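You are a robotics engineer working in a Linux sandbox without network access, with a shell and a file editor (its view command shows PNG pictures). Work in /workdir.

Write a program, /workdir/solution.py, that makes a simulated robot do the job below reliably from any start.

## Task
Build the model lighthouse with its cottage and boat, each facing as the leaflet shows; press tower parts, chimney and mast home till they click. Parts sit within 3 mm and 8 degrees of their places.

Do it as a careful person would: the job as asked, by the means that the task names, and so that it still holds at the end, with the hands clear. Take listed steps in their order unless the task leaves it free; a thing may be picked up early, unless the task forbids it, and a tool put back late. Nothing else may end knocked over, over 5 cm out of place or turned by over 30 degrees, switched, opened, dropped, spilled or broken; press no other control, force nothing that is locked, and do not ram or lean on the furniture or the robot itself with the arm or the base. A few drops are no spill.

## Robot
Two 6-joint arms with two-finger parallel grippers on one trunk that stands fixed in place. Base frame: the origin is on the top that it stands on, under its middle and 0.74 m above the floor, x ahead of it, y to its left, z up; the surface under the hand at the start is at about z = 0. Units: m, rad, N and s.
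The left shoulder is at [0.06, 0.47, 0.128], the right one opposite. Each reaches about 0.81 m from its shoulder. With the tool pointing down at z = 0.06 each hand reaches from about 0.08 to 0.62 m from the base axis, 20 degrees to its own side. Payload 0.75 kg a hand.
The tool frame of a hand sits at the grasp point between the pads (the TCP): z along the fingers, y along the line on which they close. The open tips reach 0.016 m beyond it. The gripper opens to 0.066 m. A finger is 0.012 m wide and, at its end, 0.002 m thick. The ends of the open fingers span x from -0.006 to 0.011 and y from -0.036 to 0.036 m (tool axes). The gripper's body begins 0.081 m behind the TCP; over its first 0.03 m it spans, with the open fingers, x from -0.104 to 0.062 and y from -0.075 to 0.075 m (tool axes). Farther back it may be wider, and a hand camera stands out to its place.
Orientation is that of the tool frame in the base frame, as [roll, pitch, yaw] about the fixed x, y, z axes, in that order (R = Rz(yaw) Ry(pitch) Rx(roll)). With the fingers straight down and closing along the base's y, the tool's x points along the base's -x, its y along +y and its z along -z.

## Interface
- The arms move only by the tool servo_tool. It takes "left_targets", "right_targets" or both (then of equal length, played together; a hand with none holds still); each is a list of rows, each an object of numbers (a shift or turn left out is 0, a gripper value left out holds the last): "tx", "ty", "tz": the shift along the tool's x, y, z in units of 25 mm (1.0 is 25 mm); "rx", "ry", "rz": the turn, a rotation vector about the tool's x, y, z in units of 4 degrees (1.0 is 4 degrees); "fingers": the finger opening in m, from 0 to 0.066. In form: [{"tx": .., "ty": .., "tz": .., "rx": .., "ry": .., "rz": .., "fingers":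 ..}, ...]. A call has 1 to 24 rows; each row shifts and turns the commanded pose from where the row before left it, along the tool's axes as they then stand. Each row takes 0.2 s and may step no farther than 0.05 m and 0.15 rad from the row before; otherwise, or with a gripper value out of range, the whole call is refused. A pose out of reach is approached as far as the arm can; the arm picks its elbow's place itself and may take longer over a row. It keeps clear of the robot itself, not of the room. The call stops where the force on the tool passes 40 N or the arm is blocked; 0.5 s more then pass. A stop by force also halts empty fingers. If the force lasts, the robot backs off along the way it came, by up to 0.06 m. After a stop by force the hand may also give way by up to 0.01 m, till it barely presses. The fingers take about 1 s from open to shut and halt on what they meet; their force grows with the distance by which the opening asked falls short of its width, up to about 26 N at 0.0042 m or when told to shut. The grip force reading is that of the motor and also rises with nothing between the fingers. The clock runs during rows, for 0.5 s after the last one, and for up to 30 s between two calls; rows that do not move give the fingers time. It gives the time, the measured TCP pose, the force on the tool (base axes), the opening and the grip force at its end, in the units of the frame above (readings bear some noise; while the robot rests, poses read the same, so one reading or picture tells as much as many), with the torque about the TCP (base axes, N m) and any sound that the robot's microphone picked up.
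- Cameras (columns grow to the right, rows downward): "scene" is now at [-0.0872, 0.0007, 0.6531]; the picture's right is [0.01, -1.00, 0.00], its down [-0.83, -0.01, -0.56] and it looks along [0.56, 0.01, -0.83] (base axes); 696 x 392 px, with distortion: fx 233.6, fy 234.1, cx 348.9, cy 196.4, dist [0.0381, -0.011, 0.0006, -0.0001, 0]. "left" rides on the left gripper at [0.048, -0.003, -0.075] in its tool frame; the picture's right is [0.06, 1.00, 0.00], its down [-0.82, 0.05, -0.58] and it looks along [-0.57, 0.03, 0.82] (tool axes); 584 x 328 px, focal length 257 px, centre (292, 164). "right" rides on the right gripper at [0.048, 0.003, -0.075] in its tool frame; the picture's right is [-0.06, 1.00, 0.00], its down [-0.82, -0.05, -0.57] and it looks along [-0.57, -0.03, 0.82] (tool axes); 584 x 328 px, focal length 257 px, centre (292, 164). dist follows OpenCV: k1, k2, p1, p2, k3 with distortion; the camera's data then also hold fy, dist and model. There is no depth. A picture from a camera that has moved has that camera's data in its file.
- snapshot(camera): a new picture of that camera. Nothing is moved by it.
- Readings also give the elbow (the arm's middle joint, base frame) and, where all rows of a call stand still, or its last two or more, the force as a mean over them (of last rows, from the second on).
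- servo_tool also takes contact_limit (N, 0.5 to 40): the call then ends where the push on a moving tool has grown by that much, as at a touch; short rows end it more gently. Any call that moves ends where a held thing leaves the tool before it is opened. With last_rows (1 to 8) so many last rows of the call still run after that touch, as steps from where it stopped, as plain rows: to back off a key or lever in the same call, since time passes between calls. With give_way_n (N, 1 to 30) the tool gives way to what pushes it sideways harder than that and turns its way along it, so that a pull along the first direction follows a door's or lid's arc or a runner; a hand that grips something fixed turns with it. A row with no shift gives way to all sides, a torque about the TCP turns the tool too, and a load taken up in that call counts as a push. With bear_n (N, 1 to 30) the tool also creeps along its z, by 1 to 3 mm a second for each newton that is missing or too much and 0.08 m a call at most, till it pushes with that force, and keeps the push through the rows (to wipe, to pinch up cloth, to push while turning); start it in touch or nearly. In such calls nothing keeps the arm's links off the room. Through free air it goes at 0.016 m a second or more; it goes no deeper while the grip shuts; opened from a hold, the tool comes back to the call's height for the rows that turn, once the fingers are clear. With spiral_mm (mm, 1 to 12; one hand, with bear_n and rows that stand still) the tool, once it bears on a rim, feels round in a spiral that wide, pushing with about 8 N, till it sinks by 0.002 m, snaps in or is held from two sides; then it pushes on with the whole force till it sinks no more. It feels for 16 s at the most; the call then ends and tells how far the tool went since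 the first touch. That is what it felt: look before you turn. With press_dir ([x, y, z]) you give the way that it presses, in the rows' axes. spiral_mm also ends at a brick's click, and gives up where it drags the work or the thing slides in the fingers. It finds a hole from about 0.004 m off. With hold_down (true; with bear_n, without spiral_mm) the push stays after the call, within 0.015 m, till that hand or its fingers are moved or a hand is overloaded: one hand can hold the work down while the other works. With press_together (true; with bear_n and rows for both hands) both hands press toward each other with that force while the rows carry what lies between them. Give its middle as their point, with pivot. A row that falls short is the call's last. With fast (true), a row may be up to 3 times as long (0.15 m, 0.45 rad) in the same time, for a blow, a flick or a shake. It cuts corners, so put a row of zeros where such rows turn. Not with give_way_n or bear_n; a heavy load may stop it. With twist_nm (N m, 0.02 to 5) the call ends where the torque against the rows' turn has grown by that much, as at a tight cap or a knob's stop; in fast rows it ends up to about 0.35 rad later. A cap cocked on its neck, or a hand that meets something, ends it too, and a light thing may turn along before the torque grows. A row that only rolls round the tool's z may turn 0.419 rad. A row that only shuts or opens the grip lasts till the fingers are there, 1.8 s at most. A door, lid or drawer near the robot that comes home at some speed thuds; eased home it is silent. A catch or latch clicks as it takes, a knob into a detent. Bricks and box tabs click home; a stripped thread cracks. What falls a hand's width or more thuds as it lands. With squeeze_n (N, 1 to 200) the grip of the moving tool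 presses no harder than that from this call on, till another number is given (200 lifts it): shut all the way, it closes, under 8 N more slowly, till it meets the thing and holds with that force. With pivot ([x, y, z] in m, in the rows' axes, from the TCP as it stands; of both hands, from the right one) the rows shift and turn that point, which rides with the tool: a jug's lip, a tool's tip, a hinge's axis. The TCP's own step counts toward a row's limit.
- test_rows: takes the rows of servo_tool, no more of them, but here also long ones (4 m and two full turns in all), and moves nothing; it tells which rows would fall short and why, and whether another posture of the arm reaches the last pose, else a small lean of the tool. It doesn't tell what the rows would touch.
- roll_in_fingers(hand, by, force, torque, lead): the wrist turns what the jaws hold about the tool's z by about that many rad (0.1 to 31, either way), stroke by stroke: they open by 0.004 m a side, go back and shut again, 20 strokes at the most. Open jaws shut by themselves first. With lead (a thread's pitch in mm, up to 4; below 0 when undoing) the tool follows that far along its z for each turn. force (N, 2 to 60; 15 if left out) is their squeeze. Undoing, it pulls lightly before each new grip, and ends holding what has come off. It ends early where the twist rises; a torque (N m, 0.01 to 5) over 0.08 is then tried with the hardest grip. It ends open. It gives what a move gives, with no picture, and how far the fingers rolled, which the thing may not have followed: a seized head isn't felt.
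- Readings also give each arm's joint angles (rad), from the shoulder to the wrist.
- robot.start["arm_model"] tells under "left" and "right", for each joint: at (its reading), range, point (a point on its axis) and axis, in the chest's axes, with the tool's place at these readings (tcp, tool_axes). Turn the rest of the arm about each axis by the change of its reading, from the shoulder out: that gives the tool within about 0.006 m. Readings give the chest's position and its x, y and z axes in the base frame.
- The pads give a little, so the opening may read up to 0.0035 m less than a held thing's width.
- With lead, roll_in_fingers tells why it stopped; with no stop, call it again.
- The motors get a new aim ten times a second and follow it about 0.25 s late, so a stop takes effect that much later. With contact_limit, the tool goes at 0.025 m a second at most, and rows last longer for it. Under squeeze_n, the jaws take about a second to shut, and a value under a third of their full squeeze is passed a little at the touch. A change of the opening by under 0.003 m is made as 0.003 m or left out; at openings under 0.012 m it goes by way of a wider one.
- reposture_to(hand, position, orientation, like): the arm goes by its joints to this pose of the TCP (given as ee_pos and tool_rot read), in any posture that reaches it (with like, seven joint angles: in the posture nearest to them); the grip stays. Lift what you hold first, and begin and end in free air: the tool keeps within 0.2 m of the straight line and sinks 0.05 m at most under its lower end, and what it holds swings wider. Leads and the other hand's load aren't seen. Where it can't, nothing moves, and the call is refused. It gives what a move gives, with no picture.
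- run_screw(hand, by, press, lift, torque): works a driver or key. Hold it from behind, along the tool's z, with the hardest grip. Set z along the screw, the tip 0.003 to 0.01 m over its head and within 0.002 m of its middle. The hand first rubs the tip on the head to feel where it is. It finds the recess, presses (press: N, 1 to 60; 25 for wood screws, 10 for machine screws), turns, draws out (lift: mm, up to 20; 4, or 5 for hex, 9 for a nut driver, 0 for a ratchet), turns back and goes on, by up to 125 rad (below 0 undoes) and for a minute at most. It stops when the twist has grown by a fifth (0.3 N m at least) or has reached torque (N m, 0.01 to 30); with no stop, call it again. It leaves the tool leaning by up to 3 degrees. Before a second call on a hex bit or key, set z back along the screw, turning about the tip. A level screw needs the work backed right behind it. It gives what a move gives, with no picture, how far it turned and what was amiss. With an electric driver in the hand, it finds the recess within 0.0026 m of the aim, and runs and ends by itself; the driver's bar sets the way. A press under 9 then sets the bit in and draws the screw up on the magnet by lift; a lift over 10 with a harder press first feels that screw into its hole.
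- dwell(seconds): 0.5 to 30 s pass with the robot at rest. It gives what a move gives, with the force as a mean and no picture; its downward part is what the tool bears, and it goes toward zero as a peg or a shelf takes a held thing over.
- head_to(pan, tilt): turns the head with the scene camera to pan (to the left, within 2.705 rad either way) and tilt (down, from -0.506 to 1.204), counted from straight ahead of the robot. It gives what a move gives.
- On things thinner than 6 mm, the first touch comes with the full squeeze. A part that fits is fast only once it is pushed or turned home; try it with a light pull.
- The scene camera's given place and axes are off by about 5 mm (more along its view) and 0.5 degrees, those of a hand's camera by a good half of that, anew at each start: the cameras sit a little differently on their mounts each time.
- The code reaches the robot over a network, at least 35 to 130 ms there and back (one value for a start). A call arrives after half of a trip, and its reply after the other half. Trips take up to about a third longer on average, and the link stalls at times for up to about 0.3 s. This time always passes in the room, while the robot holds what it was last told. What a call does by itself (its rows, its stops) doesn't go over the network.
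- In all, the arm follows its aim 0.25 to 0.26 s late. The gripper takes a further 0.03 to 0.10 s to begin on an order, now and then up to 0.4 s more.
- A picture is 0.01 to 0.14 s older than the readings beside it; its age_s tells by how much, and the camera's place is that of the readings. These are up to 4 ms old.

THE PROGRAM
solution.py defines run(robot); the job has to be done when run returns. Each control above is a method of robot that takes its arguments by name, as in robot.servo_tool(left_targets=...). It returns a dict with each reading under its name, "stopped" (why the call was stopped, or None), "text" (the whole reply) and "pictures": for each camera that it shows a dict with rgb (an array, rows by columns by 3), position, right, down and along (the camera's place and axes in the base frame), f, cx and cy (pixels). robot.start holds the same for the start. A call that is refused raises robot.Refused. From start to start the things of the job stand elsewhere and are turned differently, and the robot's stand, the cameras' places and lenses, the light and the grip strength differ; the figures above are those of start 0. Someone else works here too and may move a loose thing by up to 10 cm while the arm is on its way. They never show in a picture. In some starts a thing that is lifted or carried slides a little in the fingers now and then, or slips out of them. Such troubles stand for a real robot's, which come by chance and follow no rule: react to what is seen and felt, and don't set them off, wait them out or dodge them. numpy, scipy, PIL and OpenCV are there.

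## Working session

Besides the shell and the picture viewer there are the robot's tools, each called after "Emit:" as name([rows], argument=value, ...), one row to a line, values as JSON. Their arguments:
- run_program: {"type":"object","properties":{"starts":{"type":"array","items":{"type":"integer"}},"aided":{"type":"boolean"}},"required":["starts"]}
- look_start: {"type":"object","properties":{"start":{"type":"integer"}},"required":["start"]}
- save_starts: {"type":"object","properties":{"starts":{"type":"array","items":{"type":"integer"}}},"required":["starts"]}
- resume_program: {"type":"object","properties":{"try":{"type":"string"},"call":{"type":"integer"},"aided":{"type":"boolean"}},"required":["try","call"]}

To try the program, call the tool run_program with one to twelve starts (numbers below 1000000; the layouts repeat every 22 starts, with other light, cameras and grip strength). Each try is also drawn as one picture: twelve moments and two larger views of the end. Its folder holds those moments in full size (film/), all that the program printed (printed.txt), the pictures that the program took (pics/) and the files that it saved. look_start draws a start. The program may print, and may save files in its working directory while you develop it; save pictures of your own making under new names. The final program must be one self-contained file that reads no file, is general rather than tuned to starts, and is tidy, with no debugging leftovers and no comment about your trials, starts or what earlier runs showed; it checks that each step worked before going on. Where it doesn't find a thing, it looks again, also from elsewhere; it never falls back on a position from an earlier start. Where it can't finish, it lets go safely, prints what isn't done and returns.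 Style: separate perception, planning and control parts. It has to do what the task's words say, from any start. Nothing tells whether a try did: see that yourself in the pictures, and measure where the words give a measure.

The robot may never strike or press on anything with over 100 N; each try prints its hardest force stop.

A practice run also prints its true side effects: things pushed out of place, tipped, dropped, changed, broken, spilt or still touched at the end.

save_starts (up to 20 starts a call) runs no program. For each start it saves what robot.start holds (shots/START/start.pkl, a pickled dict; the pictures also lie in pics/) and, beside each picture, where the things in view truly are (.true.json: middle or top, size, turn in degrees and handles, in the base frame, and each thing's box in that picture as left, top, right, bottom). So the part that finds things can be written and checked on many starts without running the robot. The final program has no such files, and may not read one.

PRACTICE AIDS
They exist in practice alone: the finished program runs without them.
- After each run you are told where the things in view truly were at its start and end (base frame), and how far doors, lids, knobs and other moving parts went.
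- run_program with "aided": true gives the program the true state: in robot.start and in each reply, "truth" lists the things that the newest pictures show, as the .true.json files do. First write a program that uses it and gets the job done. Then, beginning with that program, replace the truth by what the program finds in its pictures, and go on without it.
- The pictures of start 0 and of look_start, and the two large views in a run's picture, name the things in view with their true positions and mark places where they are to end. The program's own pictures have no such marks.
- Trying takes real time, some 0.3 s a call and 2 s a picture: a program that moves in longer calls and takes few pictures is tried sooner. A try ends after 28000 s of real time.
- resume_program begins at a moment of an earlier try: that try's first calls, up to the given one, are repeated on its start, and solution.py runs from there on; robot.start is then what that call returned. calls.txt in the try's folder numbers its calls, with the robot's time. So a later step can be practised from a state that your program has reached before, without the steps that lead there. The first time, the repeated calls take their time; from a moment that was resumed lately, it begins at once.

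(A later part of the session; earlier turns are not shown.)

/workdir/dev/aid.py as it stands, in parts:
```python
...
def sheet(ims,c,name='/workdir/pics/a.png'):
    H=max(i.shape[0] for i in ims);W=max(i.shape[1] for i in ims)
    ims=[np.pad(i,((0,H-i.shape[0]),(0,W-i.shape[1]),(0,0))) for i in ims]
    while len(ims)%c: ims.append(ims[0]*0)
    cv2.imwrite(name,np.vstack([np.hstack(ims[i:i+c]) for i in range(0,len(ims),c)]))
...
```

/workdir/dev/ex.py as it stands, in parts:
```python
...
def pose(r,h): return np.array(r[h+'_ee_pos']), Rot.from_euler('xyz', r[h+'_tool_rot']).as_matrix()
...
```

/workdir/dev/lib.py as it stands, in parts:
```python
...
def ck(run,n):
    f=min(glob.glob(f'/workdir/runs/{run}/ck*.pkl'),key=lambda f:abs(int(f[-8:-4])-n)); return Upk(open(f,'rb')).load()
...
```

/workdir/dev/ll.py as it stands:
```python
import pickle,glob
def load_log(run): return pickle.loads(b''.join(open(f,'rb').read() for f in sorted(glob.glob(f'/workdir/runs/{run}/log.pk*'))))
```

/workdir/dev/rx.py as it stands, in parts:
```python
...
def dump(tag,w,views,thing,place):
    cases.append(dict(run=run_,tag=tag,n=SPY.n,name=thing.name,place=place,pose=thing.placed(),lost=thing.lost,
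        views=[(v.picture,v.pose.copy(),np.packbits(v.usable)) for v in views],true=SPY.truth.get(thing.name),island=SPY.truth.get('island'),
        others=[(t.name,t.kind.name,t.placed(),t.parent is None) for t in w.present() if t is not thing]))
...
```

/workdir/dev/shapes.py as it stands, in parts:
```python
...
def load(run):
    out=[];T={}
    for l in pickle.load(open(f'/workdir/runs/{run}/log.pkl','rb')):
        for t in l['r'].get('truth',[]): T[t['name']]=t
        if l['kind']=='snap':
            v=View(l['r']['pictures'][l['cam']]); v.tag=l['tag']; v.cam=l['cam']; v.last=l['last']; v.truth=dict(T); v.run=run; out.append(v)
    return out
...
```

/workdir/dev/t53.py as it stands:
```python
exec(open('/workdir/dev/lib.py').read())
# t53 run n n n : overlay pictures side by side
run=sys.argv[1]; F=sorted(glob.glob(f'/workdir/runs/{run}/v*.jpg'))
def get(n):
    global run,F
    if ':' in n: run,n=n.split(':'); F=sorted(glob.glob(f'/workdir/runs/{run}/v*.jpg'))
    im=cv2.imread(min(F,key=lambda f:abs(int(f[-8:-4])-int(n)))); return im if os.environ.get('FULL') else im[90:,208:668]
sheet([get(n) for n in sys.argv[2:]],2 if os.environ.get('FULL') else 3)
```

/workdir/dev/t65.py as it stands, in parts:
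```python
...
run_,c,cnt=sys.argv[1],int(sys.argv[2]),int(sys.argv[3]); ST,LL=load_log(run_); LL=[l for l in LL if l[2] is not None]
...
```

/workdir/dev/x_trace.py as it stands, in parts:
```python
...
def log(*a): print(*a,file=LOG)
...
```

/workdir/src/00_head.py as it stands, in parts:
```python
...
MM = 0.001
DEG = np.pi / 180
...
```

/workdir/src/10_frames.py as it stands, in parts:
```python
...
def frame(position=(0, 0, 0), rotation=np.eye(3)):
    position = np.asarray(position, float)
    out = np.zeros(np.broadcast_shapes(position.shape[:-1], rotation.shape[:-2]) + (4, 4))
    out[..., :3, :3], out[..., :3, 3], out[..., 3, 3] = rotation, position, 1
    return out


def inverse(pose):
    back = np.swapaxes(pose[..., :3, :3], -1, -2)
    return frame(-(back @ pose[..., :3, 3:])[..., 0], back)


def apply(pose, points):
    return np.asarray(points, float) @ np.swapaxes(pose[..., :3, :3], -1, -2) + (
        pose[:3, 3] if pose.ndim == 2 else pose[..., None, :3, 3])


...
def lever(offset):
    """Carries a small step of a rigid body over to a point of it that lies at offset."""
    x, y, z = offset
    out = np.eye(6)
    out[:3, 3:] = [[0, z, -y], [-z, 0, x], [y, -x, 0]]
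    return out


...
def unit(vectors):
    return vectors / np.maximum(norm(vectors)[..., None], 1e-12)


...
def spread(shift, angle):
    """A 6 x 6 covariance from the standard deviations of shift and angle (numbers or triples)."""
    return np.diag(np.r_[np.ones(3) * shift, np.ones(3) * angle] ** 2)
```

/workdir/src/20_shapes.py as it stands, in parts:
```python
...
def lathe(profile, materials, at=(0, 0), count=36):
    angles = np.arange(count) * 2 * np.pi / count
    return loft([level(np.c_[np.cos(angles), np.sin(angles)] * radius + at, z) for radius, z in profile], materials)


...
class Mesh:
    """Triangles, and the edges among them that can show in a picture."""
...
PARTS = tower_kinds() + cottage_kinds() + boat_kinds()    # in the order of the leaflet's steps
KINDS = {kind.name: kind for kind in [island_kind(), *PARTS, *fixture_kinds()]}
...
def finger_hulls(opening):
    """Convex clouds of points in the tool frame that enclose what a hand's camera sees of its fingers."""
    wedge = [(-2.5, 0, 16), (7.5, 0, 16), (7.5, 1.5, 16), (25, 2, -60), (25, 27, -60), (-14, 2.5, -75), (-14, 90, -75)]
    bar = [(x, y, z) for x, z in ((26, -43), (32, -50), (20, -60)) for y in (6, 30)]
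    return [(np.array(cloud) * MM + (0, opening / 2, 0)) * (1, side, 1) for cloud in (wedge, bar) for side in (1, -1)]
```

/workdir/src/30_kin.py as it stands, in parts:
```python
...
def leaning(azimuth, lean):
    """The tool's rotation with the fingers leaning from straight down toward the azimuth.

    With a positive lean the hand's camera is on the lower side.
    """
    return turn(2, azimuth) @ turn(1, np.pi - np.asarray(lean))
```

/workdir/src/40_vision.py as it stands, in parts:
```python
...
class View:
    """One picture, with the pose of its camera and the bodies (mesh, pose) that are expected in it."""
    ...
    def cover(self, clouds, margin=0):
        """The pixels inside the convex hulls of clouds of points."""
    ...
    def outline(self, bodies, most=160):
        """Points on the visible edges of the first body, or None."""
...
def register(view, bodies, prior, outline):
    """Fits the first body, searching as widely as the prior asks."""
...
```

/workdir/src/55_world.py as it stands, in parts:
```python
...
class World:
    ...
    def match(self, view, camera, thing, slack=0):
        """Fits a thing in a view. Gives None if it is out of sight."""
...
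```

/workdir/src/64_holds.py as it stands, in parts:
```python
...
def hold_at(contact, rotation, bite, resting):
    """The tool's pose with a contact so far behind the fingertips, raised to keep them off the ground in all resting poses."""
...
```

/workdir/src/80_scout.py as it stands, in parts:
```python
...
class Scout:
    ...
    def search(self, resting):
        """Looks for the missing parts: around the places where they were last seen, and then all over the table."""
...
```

```bash
cd /workdir/dev; export OMP_NUM_THREADS=1 OPENBLAS_NUM_THREADS=1; cat > t74.py <<'E'
import re,glob,sys,numpy as np
D={'foot':10,'gallery':10,'beacon':6.2,'glass':8,'dome':6.4,'cottage':8,'roof':7.5,'chimney':9.4,'boat':7,'wheelhouse':7.3,'mast':9.5}
rows=[]
for f in sorted(glob.glob('/workdir/runs/%s_*/log.txt'%sys.argv[1])):
    L=open(f).read().split('\n'); cur=None
    for l in L:
        m=re.match(r'== (\d+) fit (.*) (left|right) exact',l)
        if l.startswith('=='):
            if cur and cur['r'] is not None: rows.append(cur)
            cur=dict(name=m[2] if m[2] in D else 'ring',d=D.get(m[2],10),r=None,k=0,last='',z0=None,rel=None) if m else None
        if not cur: continue
        r=re.search(r'(lower|press|creep|lift)\d* .*rel\[(.*?)\]',l)
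        if r:
            if r[1]=='lower' and cur['last']!='lower':
                cur['k']+=1
                if cur['z0'] is None: cur['z0']=cur['rel'][2]-cur['d']; cur['r0']=np.hypot(*cur['rel'][:2])
            rel=np.array(r[2].split(),float); cur['last']=r[1]
            if cur['r'] is None and rel[2]<cur['d']+.5:
                p=cur['rel']; t=(p[2]-cur['d'])/(p[2]-rel[2]) if p is not None else 1; cur['r']=np.hypot(*(p+(rel-p)*min(t,1))[:2])
            cur['rel']=rel
B=[0,.5,1,1.5,2,2.5,9]
for n in ['ring']+list(D)+['']:
    R=[c for c in rows if n in c['name']]
    print('%-10s'%n,' '.join('%3d/%-3d'%(sum(c['k']>1 for c in S),len(S)) for a,b in zip(B,B[1:]) for S in [[c for c in R if a<=c['r']<b]]))
for a,b in ((-9,1.5),(1.5,3),(3,5),(5,7),(7,20)):
    S=[c for c in rows if c['z0'] is not None and a<=c['z0']<b]; print('z0',a,b,len(S),'r0 %.2f r %.2f'%(np.mean([c['r0'] for c in S]),np.mean([c['r'] for c in S])),sum(c['r']>1.5 for c in S),sum(c['k']>1 for c in S))
E
python3 t74.py '03[7-9]'
X='
_al=World.sight
def sg(w,shot,t,slack=None):
    r=_al(w,shot,t,slack)
    if isinstance(t.parent,Tool): log("look  inhand",(apply(t.pose,JOB[0].handler.move.hold.contact)/MM).round(1))
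    return r
World.sight=sg' python3 t65.py 039_start59 462 100 | paste - - | cut -c1-150
```

```text
ring         3/44    3/60    0/33    1/6     0/0     0/0  
foot         1/11    4/13    5/10    3/4     1/3     0/0  
gallery      0/10    0/14    0/10    2/5     0/0     0/0  
beacon       3/13    0/13    2/4     2/4     0/0     0/1  
glass        4/11   10/17    1/4     1/2     0/0     0/0  
dome         0/2     0/11    1/10    1/7     1/3     1/1  
cottage      1/6     1/16    3/10    0/2     2/2     0/0  
roof         0/5     2/18    0/7     0/2     1/2     0/0  
chimney      0/4     1/10    3/11    5/7     2/2     0/0  
boat         1/3     7/17    6/10    5/9     1/3     0/0  
wheelhouse   3/9     0/10    1/8     1/3     0/0     1/1  
mast         0/6     1/14    0/7     0/3     1/1     0/0  
            16/124  29/213  22/124  21/54    9/16    2/3  
z0 -9 1.5 34 r0 1.09 r 1.14 9 5
z0 1.5 3 50 r0 1.02 r 0.80 7 6
z0 3 5 121 r0 0.98 r 0.88 15 13
z0 5 7 177 r0 0.94 r 0.87 21 37
z0 7 20 152 r0 1.62 r 0.94 21 38
== 462 pick gallery right exact w54 lean 35 at [ 0.479 -0.415  0.028] q [ 0.38  0.38  1.89 -0.72  0.96  1.9 ]	  look 466 r st 0.95 galle 0.66  err[-0.
  look 469 r st 0.98 galle 0.69  err[-0.7 -0.8 -0.2] tilt 0/0	  look 473 r st 0.96 galle 0.63  err[-0.7 -0.8 -0.2] tilt 0/0
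  look 478 r galle 0.68  err[-0.7 -0.8 -0.2] tilt 0/0	look  inhand [ 2.1 -0.   7.3]
  look 488 r galle 0.62  err[-0.0 -0.6 -0.2] tilt 0/0	== 488 fit gallery right exact w54 lean 34 at [ 0.551 -0.127  0.227] q [ 0.61  0.47  1.02 -0.01 
look  inhand [2.1 0.  7.1]	  look 491 r galle 0.60 nwr 0.63  err[-0.6 0.4 0.4] tilt 1/1
look  inhand [2.1 0.1 7.1]	  look 496 r galle 0.61 nwr 0.69  err[-0.6 0.7 0.6] tilt 1/0
look  inhand [2.1 0.1 7. ]	  look 500 r galle 0.61 nwr 0.87  err[-0.2 0.5 1.2] tilt 1/1
look  inhand [ 2.8 -0.1  5.4]	  look 504 r galle 0.58  err[-1.7 -1.1 1.5] tilt 11/12
look  inhand [2.7 0.1 5.4]	  look 513 r galle 0.57 nwr 0.75  err[-1.5 -0.4 0.4] tilt 1/0
look  inhand [2.7 0.2 5.4]	  look 517 r galle 0.63 nwr 0.74  err[-2.2 -0.8 0.2] tilt 1/0
look  inhand [2.9 0.1 5.2]	  look 523 r galle 0.69  err[-3.3 -1.5 0.2] tilt 4/5
look  inhand [2.7 0.3 4.8]	  look 531 r galle 0.66 nwr 0.75  err[-2.9 -1.5 0.6] tilt 2/2
look  inhand [2.6 0.3 4.8]	  look 535 r galle 0.66 nwr 0.71  err[-3.5 -1.4 1.1] tilt 1/1
look  inhand [2.2 0.1 5.2]	  look 544 r galle 0.69  err[-2.3 -1.0 0.6] tilt 11/12
look  inhand [2.1 0.2 5.3]	  look 552 r galle 0.69 nwr 0.81  err[-2.7 -0.5 0.8] tilt 0/1
look  inhand [2.1 0.2 5.4]	  look 556 r galle 0.68 nwr 0.82  err[-2.3 -1.0 0.1] tilt 0/0
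SystemError: dev cap	
```

```bash
cd /workdir/dev; export OMP_NUM_THREADS=1 OPENBLAS_NUM_THREADS=1; ls ../runs/039_start48/ck* ../runs/039_start61/ck* ../runs/039_start52/ck*| sed 's/.*start//;s/.pkl//' | tr '\n' ' '; echo; python3 sm.py 039_start52 | sed -n 14,42p; sed -n '/def bias/,/^    def /p' ../src/40_vision.py
```

```text
48/ck0052 48/ck0130 48/ck0174 48/ck0226 48/ck0259 48/ck0319 48/ck0365 48/ck0406 48/ck0455 48/ck0494 48/ck0583 48/ck0629 48/ck0706 48/ck0761 48/ck0771 48/ck0828 48/ck0871 48/ck0920 48/ck0960 48/ck1020 48/ck1082 48/ck1089 48/ck1144 48/ck1211 48/ck1218 48/ck1271 48/ck1337 48/ck1402 48/ck1457 48/ck1519 48/ck1529 48/ck1577 48/ck1636 48/ck1643 48/ck1703 48/ck1758 52/ck0047 52/ck0090 52/ck0158 52/ck0210 52/ck0266 52/ck0314 52/ck0358 52/ck0409 52/ck0454 52/ck0506 52/ck0546 52/ck0572 52/ck0777 52/ck0801 52/ck0858 52/ck0867 52/ck0921 52/ck0966 52/ck1047 52/ck1095 52/ck1136 52/ck1193 52/ck1251 52/ck1262 52/ck1313 52/ck1375 52/ck1384 52/ck1454 52/ck1511 52/ck1518 52/ck1570 52/ck1580 52/ck1646 52/ck1697 61/ck0045 61/ck0111 61/ck0165 61/ck0276 61/ck0321 61/ck0364 61/ck0432 61/ck0492 61/ck0538 61/ck0577 61/ck0627 61/ck0672 61/ck0724 61/ck0734 61/ck0789 61/ck0830 61/ck0878 61/ck0924 61/ck0976 61/ck1027 61/ck1094 61/ck1154 61/ck1212 61/ck1277 61/ck1284 61/ck1339 61/ck1421 61/ck1428 61/ck1499 61/ck1573 61/ck1631 61/ck1644 61/ck1697 61/ck1762 61/ck1772 61/ck1824 
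  314 inspect nrr   wwr@318:.38 True [0.4 0.5 2.0 | 0.2 -1.5 -0.0]
  324 press again nrr  
  324 nrr R46 top x1 p9  snap
  358 nwr R45 > 45 x1 p0 
  409 inspect nwr   True [-0.3 -0.0 1.5 | -0.1 -1.3 0.1]
  418 press again nwr  
  418 nwr R51 top x1 p12  snap
  454 gallery R50 > 50 x1 p0  glass@462:.37 glass@466:.33
  506 inspect gallery   True [-0.5 0.3 1.5 | 0.5 -0.5 -0.0]
  514 press again gallery  
  514 gallery R50 top x1 p9  snap
  546 beacon R50   [T565 the fingers don't get hold of the beacon]
  565 back off  
  572 examine beacon   0.62 True err[1.7 -0.4 0.0] tilt 0/0
  576 beacon R60 > 59 x12 p0  pop snap [T770 the beacon doesn't go onto its peg]
  770 back off  
  777 set_down beacon right exact w15 lean -24  
  801 examine beacon   0.66 0.68 True err[3.0 0.2 -0.2] tilt 90/90
  809 beacon R-40 > 49 x1 p0 
  858 inspect beacon   True [-0.3 0.3 0.5 | 0.5 -0.2 0.0] [-0.3 0.3 0.5 | 0.5 -0.2 0.0]
  867 glass R55 > 55 x1 p0  glass@893:.39 pop
  921 inspect glass   beaco@925:.00! True [0.1 0.1 1.8 | 0.2 -1.1 0.1]
  930 press again glass  
  930 glass R56 x0 p21  snap
  966 inspect glass   beaco@970:.00! True [-0.1 -0.3 0.9 | 0.3 -1.5 -0.1] [-0.1 -0.3 0.9 | 0.3 -1.5 -0.1] owed 1
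  975 press again wrr  
  975 wrr R-65 x0 p30  islan@994:.25 [0.0 -0.0 0.0 | -0.0 -0.0 -0.0] owed 1
  1017 press again wwr  
  1017 wwr R-65 x0 p6  snap [-0.0 0.0 0.0 | -0.0 0.0 -0.0]
    def bias(self, mesh, pose, outline):
        """The covariance of the error that all edges of one fit share, as they are blurred and drawn roughly."""
        middle = apply(pose, outline.points).mean(0)
        sight = middle - self.pose[:3, 3]
        distance, size = norm(sight), norm(outline.points - outline.points.mean(0)).mean()
        slip = 0.2 * distance / self.focal + (1 if mesh.soft else 0.1) * MM
        covariance = spread(slip, slip / size)
        covariance[:3, :3] += np.outer(sight, sight) * (slip / size) ** 2
        back = lever(pose[:3, 3] - middle)
        return back @ covariance @ back.T


def likelihood(tones, material):
    """How likely tones are for a material (an index, or one for each tone); the tails are heavy."""
    entry = np.array(list(PALETTE.values()), "f4")[material]
    distance = (((tones - entry[..., :3]) / entry[..., 3:]) ** 2).sum(-1)
    return (1 + distance / 8) ** -5.5 / entry[..., 3:].prod(-1)


def in_workspace(points):
    return (np.abs(points[..., :2] - WORKSPACE[0]) < WORKSPACE[1]).all(-1)


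def ground_grid(step):
    (x, y), (depth, width) = WORKSPACE
    return np.mgrid[x - depth:x + depth:step, y - width:y + width:step, 0:1].reshape(3, -1).T


def repeats(pixels, normals, gap):
    """Which points of an outline lie on a stretch of edge that an earlier point stands for."""
    offsets = pixels[:, None] - pixels
    across = np.abs((offsets * normals).sum(-1))
    along = np.abs((offsets * normals[:, ::-1] * (1, -1)).sum(-1))
    return np.tril((across < 1.5) & (along < 0.55 * gap) & (np.abs(normals @ normals.T) > 0.9), -1).any(1)


def contrast(change, colour):
    """The size of a change of colour relative to the brightness; a change of hue counts more than one of shade."""
    shade = (change * unit(colour + 12)).sum(-1) ** 2
    return np.sqrt(0.5 * shade + 4 * np.maximum((change ** 2).sum(-1) - shade, 0)) / (colour.mean(-1) + 30)


@dataclass
class Outline:
    points: np.ndarray      # in the body's frame
    normals: np.ndarray     # in the picture, outward
    turned: np.ndarray      # whether a point's edge stays where it is when the body turns about its axis
    share: float            # how much of the body's edges is in sight
    gap: float              # pixels from point to point


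@dataclass
class Fit:
    pose: np.ndarray
    information: np.ndarray
    quality: float
    outline: Outline


def interior(view, bodies, count=300):
    """A grid of the usable pixels that show the first body, with their materials and the area that each stands for."""
    box = view.pixels(apply(bodies[0][1], bodies[0][0].hull))
    low, high = np.clip(box.min(0), 0, view.size), np.clip(box.max(0), 0, view.size)
    step = max(np.sqrt(np.prod(high - low) / count), 1)
    pixels = np.mgrid[low[0]:high[0]:step, low[1]:high[1]:step].reshape(2, -1).T
    pixels = pixels[view.lookup(view.usable, pixels)]
    _, which, paint = view.cast(bodies, pixels)
    return pixels[which == 0], paint[which == 0], step ** 2


def colour_match(view, bodies):
    pixels, paint, _ = interior(view, bodies)
    index = np.clip(np.rint(pixels), 0, view.size - 1).astype(int)
    return view.likeness()[paint, index[:, 1], index[:, 0]].astype(float).sum() / (len(paint) + 1)


def refine(view, bodies, expected, prior, reaches=(5, 3.5, 2.5, 2)):
    """Fits the first body to the edges near it; prior is the covariance of its pose about the expected one."""
    (mesh, pose), others = bodies[0], list(bodies[1:])
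    stiffness = np.linalg.inv(prior)
    outline = None
    for stage, reach in enumerate(reaches):
        if stage % 2 == 0:
            outline = view.outline([(mesh, pose)] + others)
            if outline is None:
                return None
        pixels = view.pixels(apply(pose, outline.points))
        offsets, clear = view.find_edges(pixels, outline, reach)
        goals = (pixels * outline.normals).sum(1) + offsets
        for _ in range(3):
            misses = goals - (view.pixels(apply(pose, outline.points)) * outline.normals).sum(1)
            matrix = view.sensitivity(pose, outline)
            weights = clear / (1 + (misses / (0.3 * reach)) ** 2) * min(outline.gap / 3, 1.5)
            information = matrix.T @ (matrix * weights[:, None])
            pose = nudge(pose, np.linalg.solve(information + stiffness,
                                               matrix.T @ (weights * misses) + stiffness @ difference(expected, pose)))
    quality = np.mean(clear * np.exp(-0.5 * (misses / 0.9) ** 2)) / (SHOWING_THROUGH if mesh.clear else 1)
    return Fit(pose, information, float(quality), outline)


def slide(view, pose, outline, prior, span):
    """Slides the outline over the picture; gives the best score and the pose that goes with it."""
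    pick = np.linspace(0, len(outline.points) - 1, min(len(outline.points), 70)).astype(int)
    points, normals = outline.points[pick], outline.normals[pick]
    pixels = view.pixels(apply(pose, points))
    matrices = [view.sensitivity(pose, outline, axis)[pick] for axis in np.eye(2)]
    mean = np.array([matrix.mean(0) for matrix in matrices])
    blur = mean @ prior @ mean.T + np.eye(2)
    marks = np.arange(-span, span + 1, 2 if span > 12 else 1)
    shifts = np.stack(np.meshgrid(marks, marks), -1).reshape(-1, 2)
    distance = (shifts @ np.linalg.inv(blur) * shifts).sum(1)
    shifts, distance = shifts[distance < 16], distance[distance < 16]
    index = np.clip(np.rint(pixels).astype(int) + shifts[:, None], 0, view.size - 1)
    direction = np.rint(np.arctan2(normals[:, 1], normals[:, 0]) * 8 / np.pi).astype(int) % 8
    scores = view.slopes()[index[..., 1], index[..., 0], direction].mean(1) - 0.004 * distance
    best, matrix = scores.argmax(), np.vstack(matrices)
    step = np.linalg.solve(matrix.T @ matrix + np.linalg.inv(prior), matrix.T @ np.repeat(shifts[best], len(points)))
    return scores[best], nudge(pose, step)


def register(view, bodies, prior, outline):
    """Fits the first body, searching as widely as the prior asks."""
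    mesh, expected = bodies[0]
    matrix = view.sensitivity(expected, outline)
    doubt = np.sqrt(np.percentile((matrix @ prior * matrix).sum(1), 90))
    if doubt < 1.8:
        return refine(view, bodies, expected, prior)
    moves = np.array([view.sensitivity(expected, outline, axis) for axis in np.eye(2)])
    root = np.linalg.cholesky(prior)
    _, sizes, modes = np.linalg.svd((moves - moves.mean(1, keepdims=True)).reshape(-1, 6) @ root, full_matrices=False)
    counts = np.minimum(np.rint(sizes[:2] / np.sqrt(len(matrix)) / 1.5), 4).astype(int)
    trials = []
    for a in np.linspace(-2, 2, 2 * counts[0] + 1) * (counts[0] > 0):
        for b in np.linspace(-2, 2, 2 * counts[1] + 1) * (counts[1] > 0):
            if a * a + b * b < 6:
                pose = nudge(expected, root @ (a * modes[0] + b * modes[1]))
                trials.append(slide(view, pose, outline, prior, int(min(3.5 * doubt + 2, 70))))
    trials.sort(key=lambda trial: -trial[0])
    fits = [refine(view, [(mesh, pose)] + list(bodies[1:]), expected, prior) for _, pose in trials[:3] + [(0, expected)]]
    return max(filter(None, fits), key=lambda fit: fit.quality - 0.01 * surprise(difference(fit.pose, expected), prior), default=None)
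```

```bash
cd /workdir/dev; export OMP_NUM_THREADS=1 OPENBLAS_NUM_THREADS=1; awk '/== 546/{f=1} /^    626/{f=0} f' ../runs/039_start52/log.txt | grep -v creep | cut -c1-140; python3 t53.py 039_start52 562 576 592 605 613 618
```

```text
== 546 inspect gallery
  examined True [-0.0 -0.0 0.0 | 0.0 -0.0 -0.0]
  accept [-0.0 -0.0 0.0 | 0.0 -0.0 -0.0] owed 0
== 546 pick beacon right exact w15 lean 50 at [ 0.619 -0.335  0.034] q [ 0.5   0.91  1.02 -0.92  1.35  1.83]
    547 grip e[0.8 -0.5 -5.7] lag 1 -36 -3 -2 -8 0 F -6 -5 -4 op 31.5 
    550 travel e[-2.7 -2.4 -3.7] lag -1 -6 -15 -8 5 1 F -12 -8 -0 op 31.5 
  look 551 r st 0.98 beaco 0.73  err[1.0 -0.4 -0.1] tilt 0/0
  look 554 r st 0.96 beaco 0.76  err[0.9 -0.3 -0.2] tilt 0/0
  look 558 r st 0.93 holde 0.73 beaco 0.64  err[0.9 -0.3 -0.3] tilt 0/0
  look 563 r st 0.89 holde 0.65 beaco 0.84  err[1.0 -0.4 -0.4] tilt 0/0
    565 grip e[0.3 -0.7 -2.3] lag -3 -11 -5 -1 1 -8 F -12 -6 2 op 18.1 
TROUBLE 565 the fingers don't get hold of the beacon
== 565 back off
    566 cmd e[0.0 -0.0 -0.0] lag 0 -19 -5 0 0 -1 F -4 -2 0 op 18.1 
    567 grip e[0.0 -0.1 0.1] lag 0 -18 -8 1 1 -4 F 6 3 -0 op 31.1 
== 572 examine beacon [ 0.624 -0.343  0.019]
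    573 grip e[-2.1 -0.2 -6.9] lag 3 -43 -6 -3 0 0 F -2 -2 1 op 65.9 
    575 travel e[0.3 1.4 -2.5] lag -2 -35 -10 0 -2 -4 F 1 0 -5 op 65.9 
  look 576 r st 0.86 holde 0.62  err[1.8 -0.2 -0.4] tilt 0/0
  recognised 0.62 True
  examined True  err[1.7 -0.4 0.0] tilt 0/0
== 576 pick beacon right exact w15 lean 60 at [ 0.622 -0.353  0.033] q [-0.1   0.89  1.17  1.13  1.29 -1.99]
    577 grip e[0.5 1.9 -2.0] lag -2 -32 -14 -1 1 -2 F 7 2 -3 op 31.1 
    580 travel e[-3.1 -0.1 -1.4] lag -2 -3 -12 9 3 0 F -6 1 2 op 31.1 
  look 581 r islan 0.69 st 0.89 dome 0.61 beaco 0.81  err[1.8 -0.9 -0.3] tilt 0/0
  look 584 r islan 0.72 st 0.99 dome 0.66 beaco 0.76  err[2.0 -1.1 -0.6] tilt 0/0
  look 588 r islan 0.55 st 0.98 holde 0.75 dome 0.70 beaco 0.69  err[2.0 -1.0 -0.6] tilt 0/0
  look 593 r st 0.88 holde 0.73 dome 0.78 beaco 0.74  err[3.3 5.0 -1.0] tilt 0/0
    599 grip e[-0.4 1.1 -0.1] lag 0 -35 0 9 1 -1 F 18 -2 0 op 13.7 
  look 605 r beaco 0.87  err[2.6 4.7 -1.1] tilt 1/1
== 605 fit beacon right exact w15 lean 59 at [ 0.564 -0.047  0.245] q [ 0.82  0.53  1.09 -0.71  0.69  0.83]
    608 travel e[0.0 -0.1 -2.9] lag 2 -32 -17 -1 -5 0 F 2 1 -4 op 13.7  rel[-32.6 -11.5 39.1] tilt 0.2
  look 609 r beaco 0.79 galle 0.65  err[3.8 1.2 -0.5] tilt 1/1
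  look 614 r beaco 0.78 galle 0.60  err[3.7 2.2 -1.0] tilt 1/0
  look 618 r beaco 0.79 galle 0.59  err[3.9 1.3 -1.0] tilt 1/0
    619 lower0 e[0.2 -0.7 -4.2] lag 1 -5 -4 1 0 -7 F 0 0 4 op 13.7  rel[0.9 -0.5 5.7] tilt 0.5
    620 lower0 e[-0.0 0.4 0.0] lag 1 -2 -5 1 1 -2 F 2 3 6 op 13.7  rel[0.9 -0.2 5.8] tilt 0.5
    621 lower3 e[0.2 0.1 0.0] lag 1 3 -6 4 4 -2 F -8 -9 3 op 13.7  rel[1.2 -0.1 5.8] tilt 0.4
    622 lower6 e[0.1 0.3 0.0] lag 2 7 1 1 5 6 F -10 -9 4 op 13.7  rel[1.2 0.2 5.8] tilt 0.5
    623 lower9 e[0.4 0.1 -0.1] lag 3 12 7 6 8 9 F -8 -9 7 op 13.7  rel[1.6 0.3 5.7] tilt 0.6
  look 624 r beaco 0.83  err[5.3 1.3 -1.0] tilt 1/1
    625 lift e[-0.8 -0.6 -0.4] lag 1 -37 0 0 -1 0 F 7 8 0 op 13.7  rel[0.2 -0.4 5.5] tilt 1.1
```

View /workdir/pics/a.png

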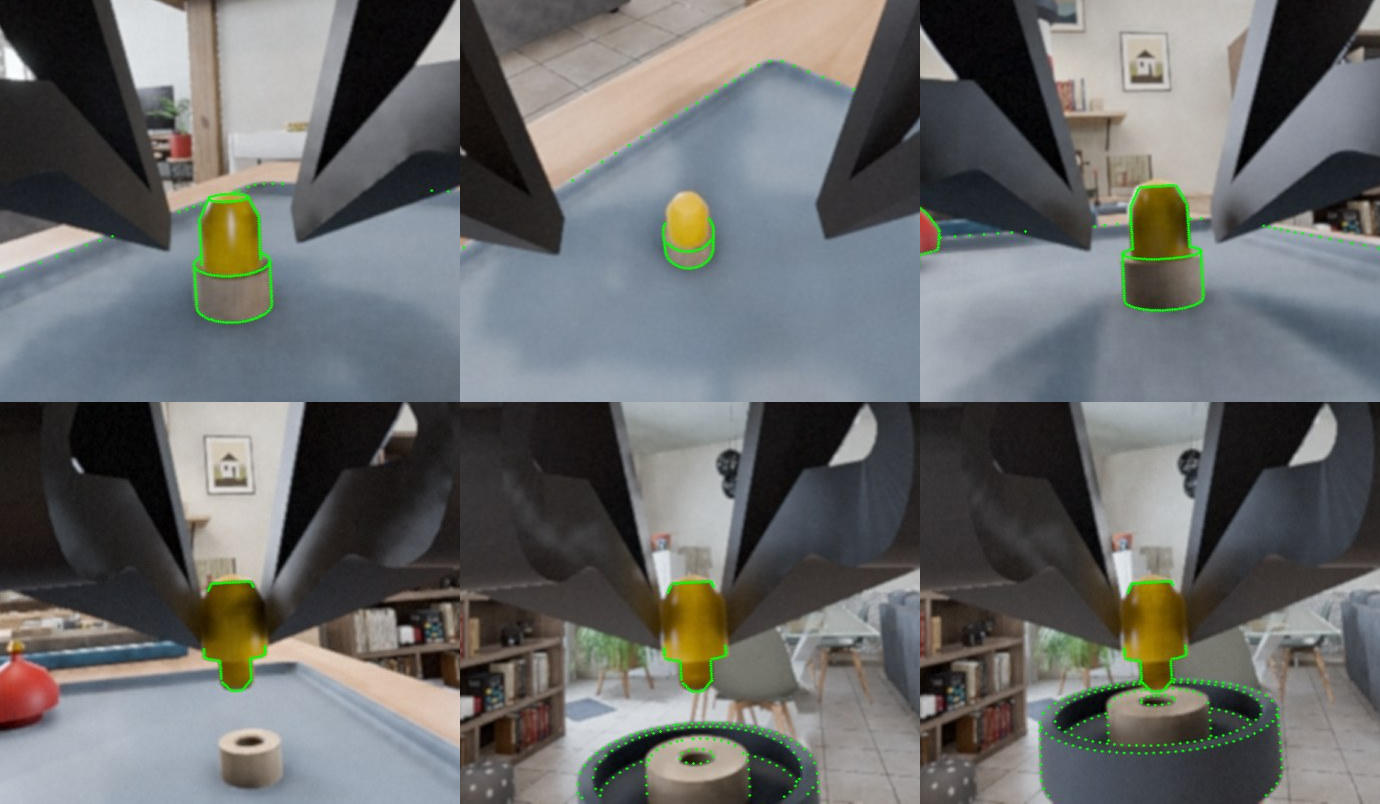

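```bash
cd /workdir/dev; export OMP_NUM_THREADS=1 OPENBLAS_NUM_THREADS=1; cat > t75.py <<'E'
exec(open('/workdir/dev/lib.py').read())
from ll import load_log
st,L=load_log(sys.argv[1]); L=[l for l in L if l[2] is not None]; ims=[]
for n in map(int,sys.argv[2:]):
    r=L[n-1][2]; p=list(r['pictures'].values())[0]; print([ (t['size'],t['foot_top_z']) for t in r['truth'] if 'beacon' in t['name']])
    im=np.array(p['rgb'])[::-1,::-1,::-1][165:275,250:335]; ims.append(cv2.resize((255*(im/255)**.7).astype('u1'),None,fx=5,fy=5,interpolation=cv2.INTER_CUBIC))
sheet(ims,3)
E
python3 t75.py 039_start52 563 593 605
```

```text
[([0.015, 0.015, 0.026], [0.007, 0.033])]
[([0.015, 0.015, 0.026], [0.007, 0.033])]
[([0.015, 0.015, 0.026], [0.04, 0.066])]
```

View /workdir/pics/a.png

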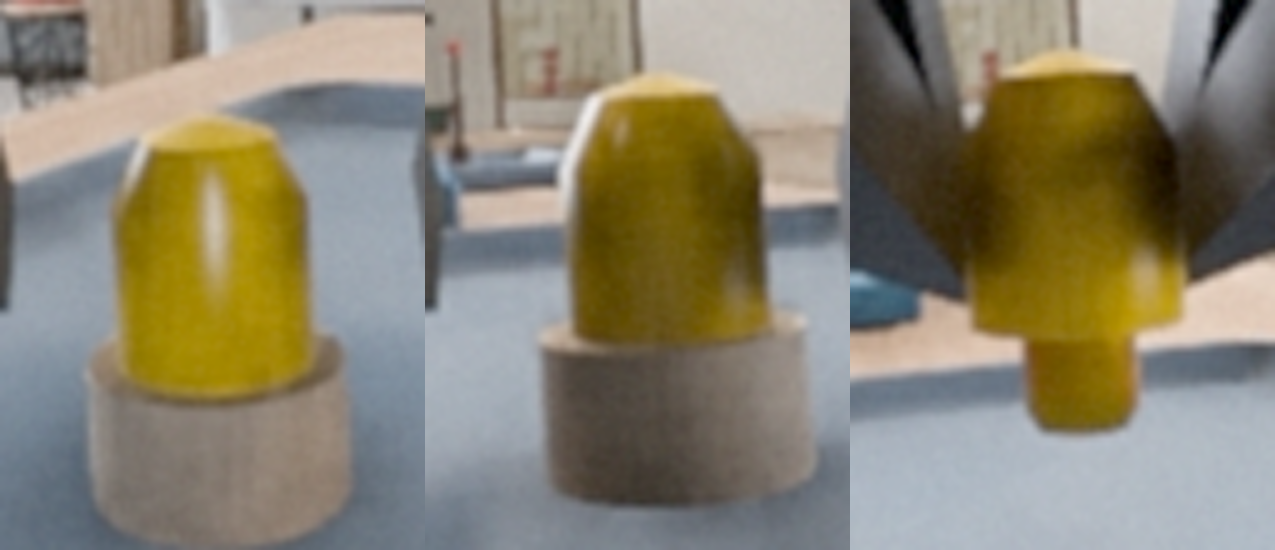

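```bash
cd /workdir/dev; export OMP_NUM_THREADS=1 OPENBLAS_NUM_THREADS=1; cat > t76.py <<'E'
"""collects the looks at held pieces (image, camera mount estimate, estimated in-hand pose, err) by replaying a run"""
import sys,os,glob,re
os.makedirs('/tmp/rp%s'%sys.argv[1],exist_ok=True); os.chdir('/tmp/rp%s'%sys.argv[1])
exec(open('/workdir/dev/lib.py').read())
from ll import load_log
out=[]
for run in sys.argv[2:]:
    st,L=load_log(run); L=[l for l in L if l[2] is not None]; txt=open(f'/workdir/runs/{run}/log.txt').read()
    job=ck(run,9999); w=job.world
    for m in re.finditer(r'== (\d+) fit (.*) (left|right) exact w(\d+) lean (-?\d+)',txt):
        n,name,side=int(m[1]),m[2],m[3]
        for i in [i for i in range(n-1,n+12) if L[i][0]=='snapshot'][:2]:
            r=L[i][2]; out.append(dict(run=run,n=i+1,name=name,side=side,w=int(m[4]),lean=int(m[5]),pic=r['pictures'][side],mount=w.cameras[side].pose,op=L[i-1][2][side+'_opening']))
pickle.dump(out,open('/workdir/cases/held%s.pkl'%sys.argv[1],'wb'))
E
(python3 t76.py a 039_start{48,50,51,52,54,55} & python3 t76.py b 039_start{56,59,60,61,63,64}; wait)
cat > t77.py <<'E'
exec(open('/workdir/dev/lib.py').read())
H=[h for f in 'ab' for h in pickle.load(open(f'/workdir/cases/held{f}.pkl','rb'))]
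def trial(name,mesh,show=False):
    k=KINDS[name]; az,wd,c,bite=k.grips[0]; c=np.array(c)*MM; R=[]; ims=[]
    for h in H:
        if h['name']!=name or h['lean']<15: continue
        if 'v' not in h:
            v=h['v']=View(h['pic']); h['T']=T=frame((.5,0,.3),leaning(0,h['lean']*DEG)); v.pose=T@h['mount']; v.usable&=~v.cover([apply(T,cl) for cl in finger_hulls(h['op'])],2)
        v,T=h['v'],h['T']; P=T@inverse(hold_at(c,T[:3,:3],bite*MM,[np.eye(4)])); B=[(mesh,P)]
        pr=lever(-c)@spread(np.array([3,.7,3])*MM,1.5*DEG)@lever(-c).T; f=register(v,B,pr,v.outline(B))
        d=apply(f.pose,c)-apply(P,c); R.append((f.quality,d@unit(apply(P,c)-v.pose[:3,3])/MM,h['lean']))
    R=np.array(R); print('%-18s q %.3f depth %.2f sd %.2f n %d'%(name,R[:,0].mean(),np.median(R[:,1]),R[:,1].std(),len(R)),' '.join('%d:%.1f'%(r[2],r[1]) for r in R[R[:,2].argsort()])*show)
if __name__=='__main__':
    for k in PARTS:
        if k.round: trial(k.name,k.mesh)
    for p in ([(2.7,0),(3.7,1.5),(3.7,8),(7.5,8),(7.5,20),(5,24.5),(0,26)],[(2.7,0),(3.7,1.5),(3.7,8),(7.5,8),(7.5,20),(5,24),(0,26)],[(2.7,0),(3.7,1.5),(3.7,7.5),(7.5,7.5),(7.5,20),(5,24.3),(0,26)],[(2.5,0),(3.7,2),(3.7,8),(7.45,8),(7.45,20.5),(4.9,24.8),(0,26.4)],[(2.7,0),(3.7,1.5),(3.7,7),(7.5,7),(7.5,19.5),(5,24),(0,26)]):
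        trial('beacon',Mesh([lathe([(0,0)]+p,'yellow',count=24)]),True)
E
python3 t77.py
```

```text
wide red ring      q 0.836 depth -0.14 sd 0.72 n 24 
wide white ring    q 0.732 depth -0.82 sd 1.14 n 24 
narrow red ring    q 0.817 depth -0.54 sd 0.79 n 24 
narrow white ring  q 0.776 depth -0.73 sd 0.75 n 26 
gallery            q 0.656 depth -0.61 sd 0.75 n 24 
beacon             q 0.823 depth 2.91 sd 2.41 n 24 
glass              q 0.523 depth -1.08 sd 0.38 n 22 
dome               q 0.718 depth 0.85 sd 1.08 n 22 
chimney            q 0.888 depth 2.98 sd 2.15 n 22 
mast               q 0.881 depth -0.60 sd 1.62 n 22 
beacon             q 0.844 depth 0.98 sd 2.20 n 24 24:-2.2 24:-1.3 29:4.5 29:5.2 29:-0.2 29:1.3 30:0.9 30:1.1 33:2.1 33:-0.1 35:4.1 35:2.9 38:0.5 38:-0.0 39:-0.9 39:0.3 40:3.9 40:1.5 40:3.0 40:6.6 49:2.7 49:0.8 59:-0.8 59:-0.9
beacon             q 0.837 depth 0.54 sd 2.15 n 24 24:-3.5 24:-2.6 29:2.9 29:3.7 29:-1.7 29:-0.2 30:0.1 30:-0.3 33:0.7 33:-1.5 35:2.8 35:1.5 38:1.4 38:1.3 39:-2.0 39:2.3 40:2.7 40:0.4 40:1.9 40:5.5 49:2.2 49:0.1 59:-1.3 59:-1.3
beacon             q 0.892 depth 1.62 sd 2.27 n 24 24:-1.6 24:-0.9 29:4.8 29:5.7 29:0.1 29:1.6 30:2.0 30:1.3 33:2.2 33:0.2 35:4.5 35:3.3 38:0.7 38:2.8 39:-0.7 39:0.1 40:4.5 40:1.6 40:2.8 40:7.5 49:3.6 49:1.4 59:-0.5 59:-0.3
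beacon             q 0.858 depth 1.71 sd 2.31 n 24 24:-1.7 24:-1.0 29:4.9 29:5.8 29:0.2 29:1.7 30:0.4 30:1.3 33:2.2 33:0.4 35:4.7 35:3.1 38:0.9 38:2.8 39:-0.6 39:4.1 40:4.3 40:1.8 40:2.9 40:7.6 49:3.5 49:1.5 59:-0.5 59:-0.4
beacon             q 0.869 depth 1.61 sd 2.21 n 24 24:-1.5 24:-0.9 29:4.2 29:5.3 29:0.1 29:1.5 30:1.7 30:1.3 33:2.2 33:0.0 35:4.6 35:3.4 38:0.7 38:2.5 39:-0.4 39:-0.1 40:4.1 40:1.3 40:2.9 40:7.3 49:3.5 49:2.0 59:-1.0 59:-0.8
```

```bash
cd /workdir/dev; export OMP_NUM_THREADS=1 OPENBLAS_NUM_THREADS=1; cat > t78.py <<'E'
from t77 import *
import io,contextlib
def ev(name,mk,p):
    s=io.StringIO()
    with contextlib.redirect_stdout(s): trial(name,mk(*p))
    return float(s.getvalue().split(' q ')[1][:5]),s.getvalue()
def opt(name,mk,p):
    p=np.array(p,float); b,t=ev(name,mk,p); print(t,end='')
    for step in(.4,.2,.1):
        for i in range(len(p)):
            for sg in(1,-1):
                while 1:
                    q=p.copy(); q[i]+=sg*step; c,u=ev(name,mk,q)
                    if c>b: b,t,p=c,u,q
                    else: break
    print(p,t,end='')
print({t['name'][-8:]:t['size'] for f in glob.glob('/workdir/shots/0/**/*scene.true.json',recursive=True) for t in (lambda j:j if isinstance(j,list) else j['things'])(json.load(open(f))) if 'chim' in t['name'] or 'dome' in t['name']})
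for n in('beacon','chimney','mast','glass','dome'): print(n,np.median([h['op'] for h in H if h['name']==n]),end=' ')
opt('beacon',lambda a,b,c,d,e,f,g,h:Mesh([lathe([(0,0),(a,0),(b,c),(b,d),(e,d),(e,f),(g,h),(0,26)],'yellow',count=24)]),(2.7,3.7,1.5,7.5,7.5,20,5,24.3))
opt('chimney',lambda a,b,c:Mesh([lathe([(a, 8), (a, 0), (b, 0), (c, 16), (a, 16), (a, 8)], ["black"] + ["clay"] * 3 + ["black"], count=24)]),(3.5,6.3,6.3))
trial('chimney',KINDS['chimney'].mesh,True)
ims=[cv2.resize((255*(np.array(h['pic']['rgb'])[::-1,::-1,::-1][165:255,262:327]/255)**.7).astype('u1'),None,fx=3,fy=3,interpolation=cv2.INTER_CUBIC) for h in H if h['name']=='chimney'][1::2]
sheet(ims[:6],6)
E
python3 t78.py
```

```text
{'ern dome': [0.038, 0.038, 0.04], ' chimney': [0.013, 0.013, 0.016]}
beacon 0.0136 chimney 0.0113 mast 0.0111 glass 0.0293 dome 0.0364 beacon             q 0.892 depth 1.62 sd 2.27 n 24 
[ 2.7  3.7  1.5  7.4  7.5 20.4  5.  24.3] beacon             q 0.896 depth 1.87 sd 2.30 n 24 
chimney            q 0.887 depth 2.99 sd 2.17 n 22 
[3.1 6.3 6.3] chimney            q 0.893 depth 2.99 sd 2.09 n 22 
chimney            q 0.888 depth 2.98 sd 2.15 n 22 25:-0.3 25:-2.9 45:1.6 45:1.6 46:6.6 46:3.9 51:3.0 51:1.9 51:2.0 51:1.3 51:2.9 51:-0.6 55:4.6 55:4.9 55:4.5 55:3.0 60:4.6 60:3.4 60:3.3 60:2.6 60:3.4 60:6.1
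```

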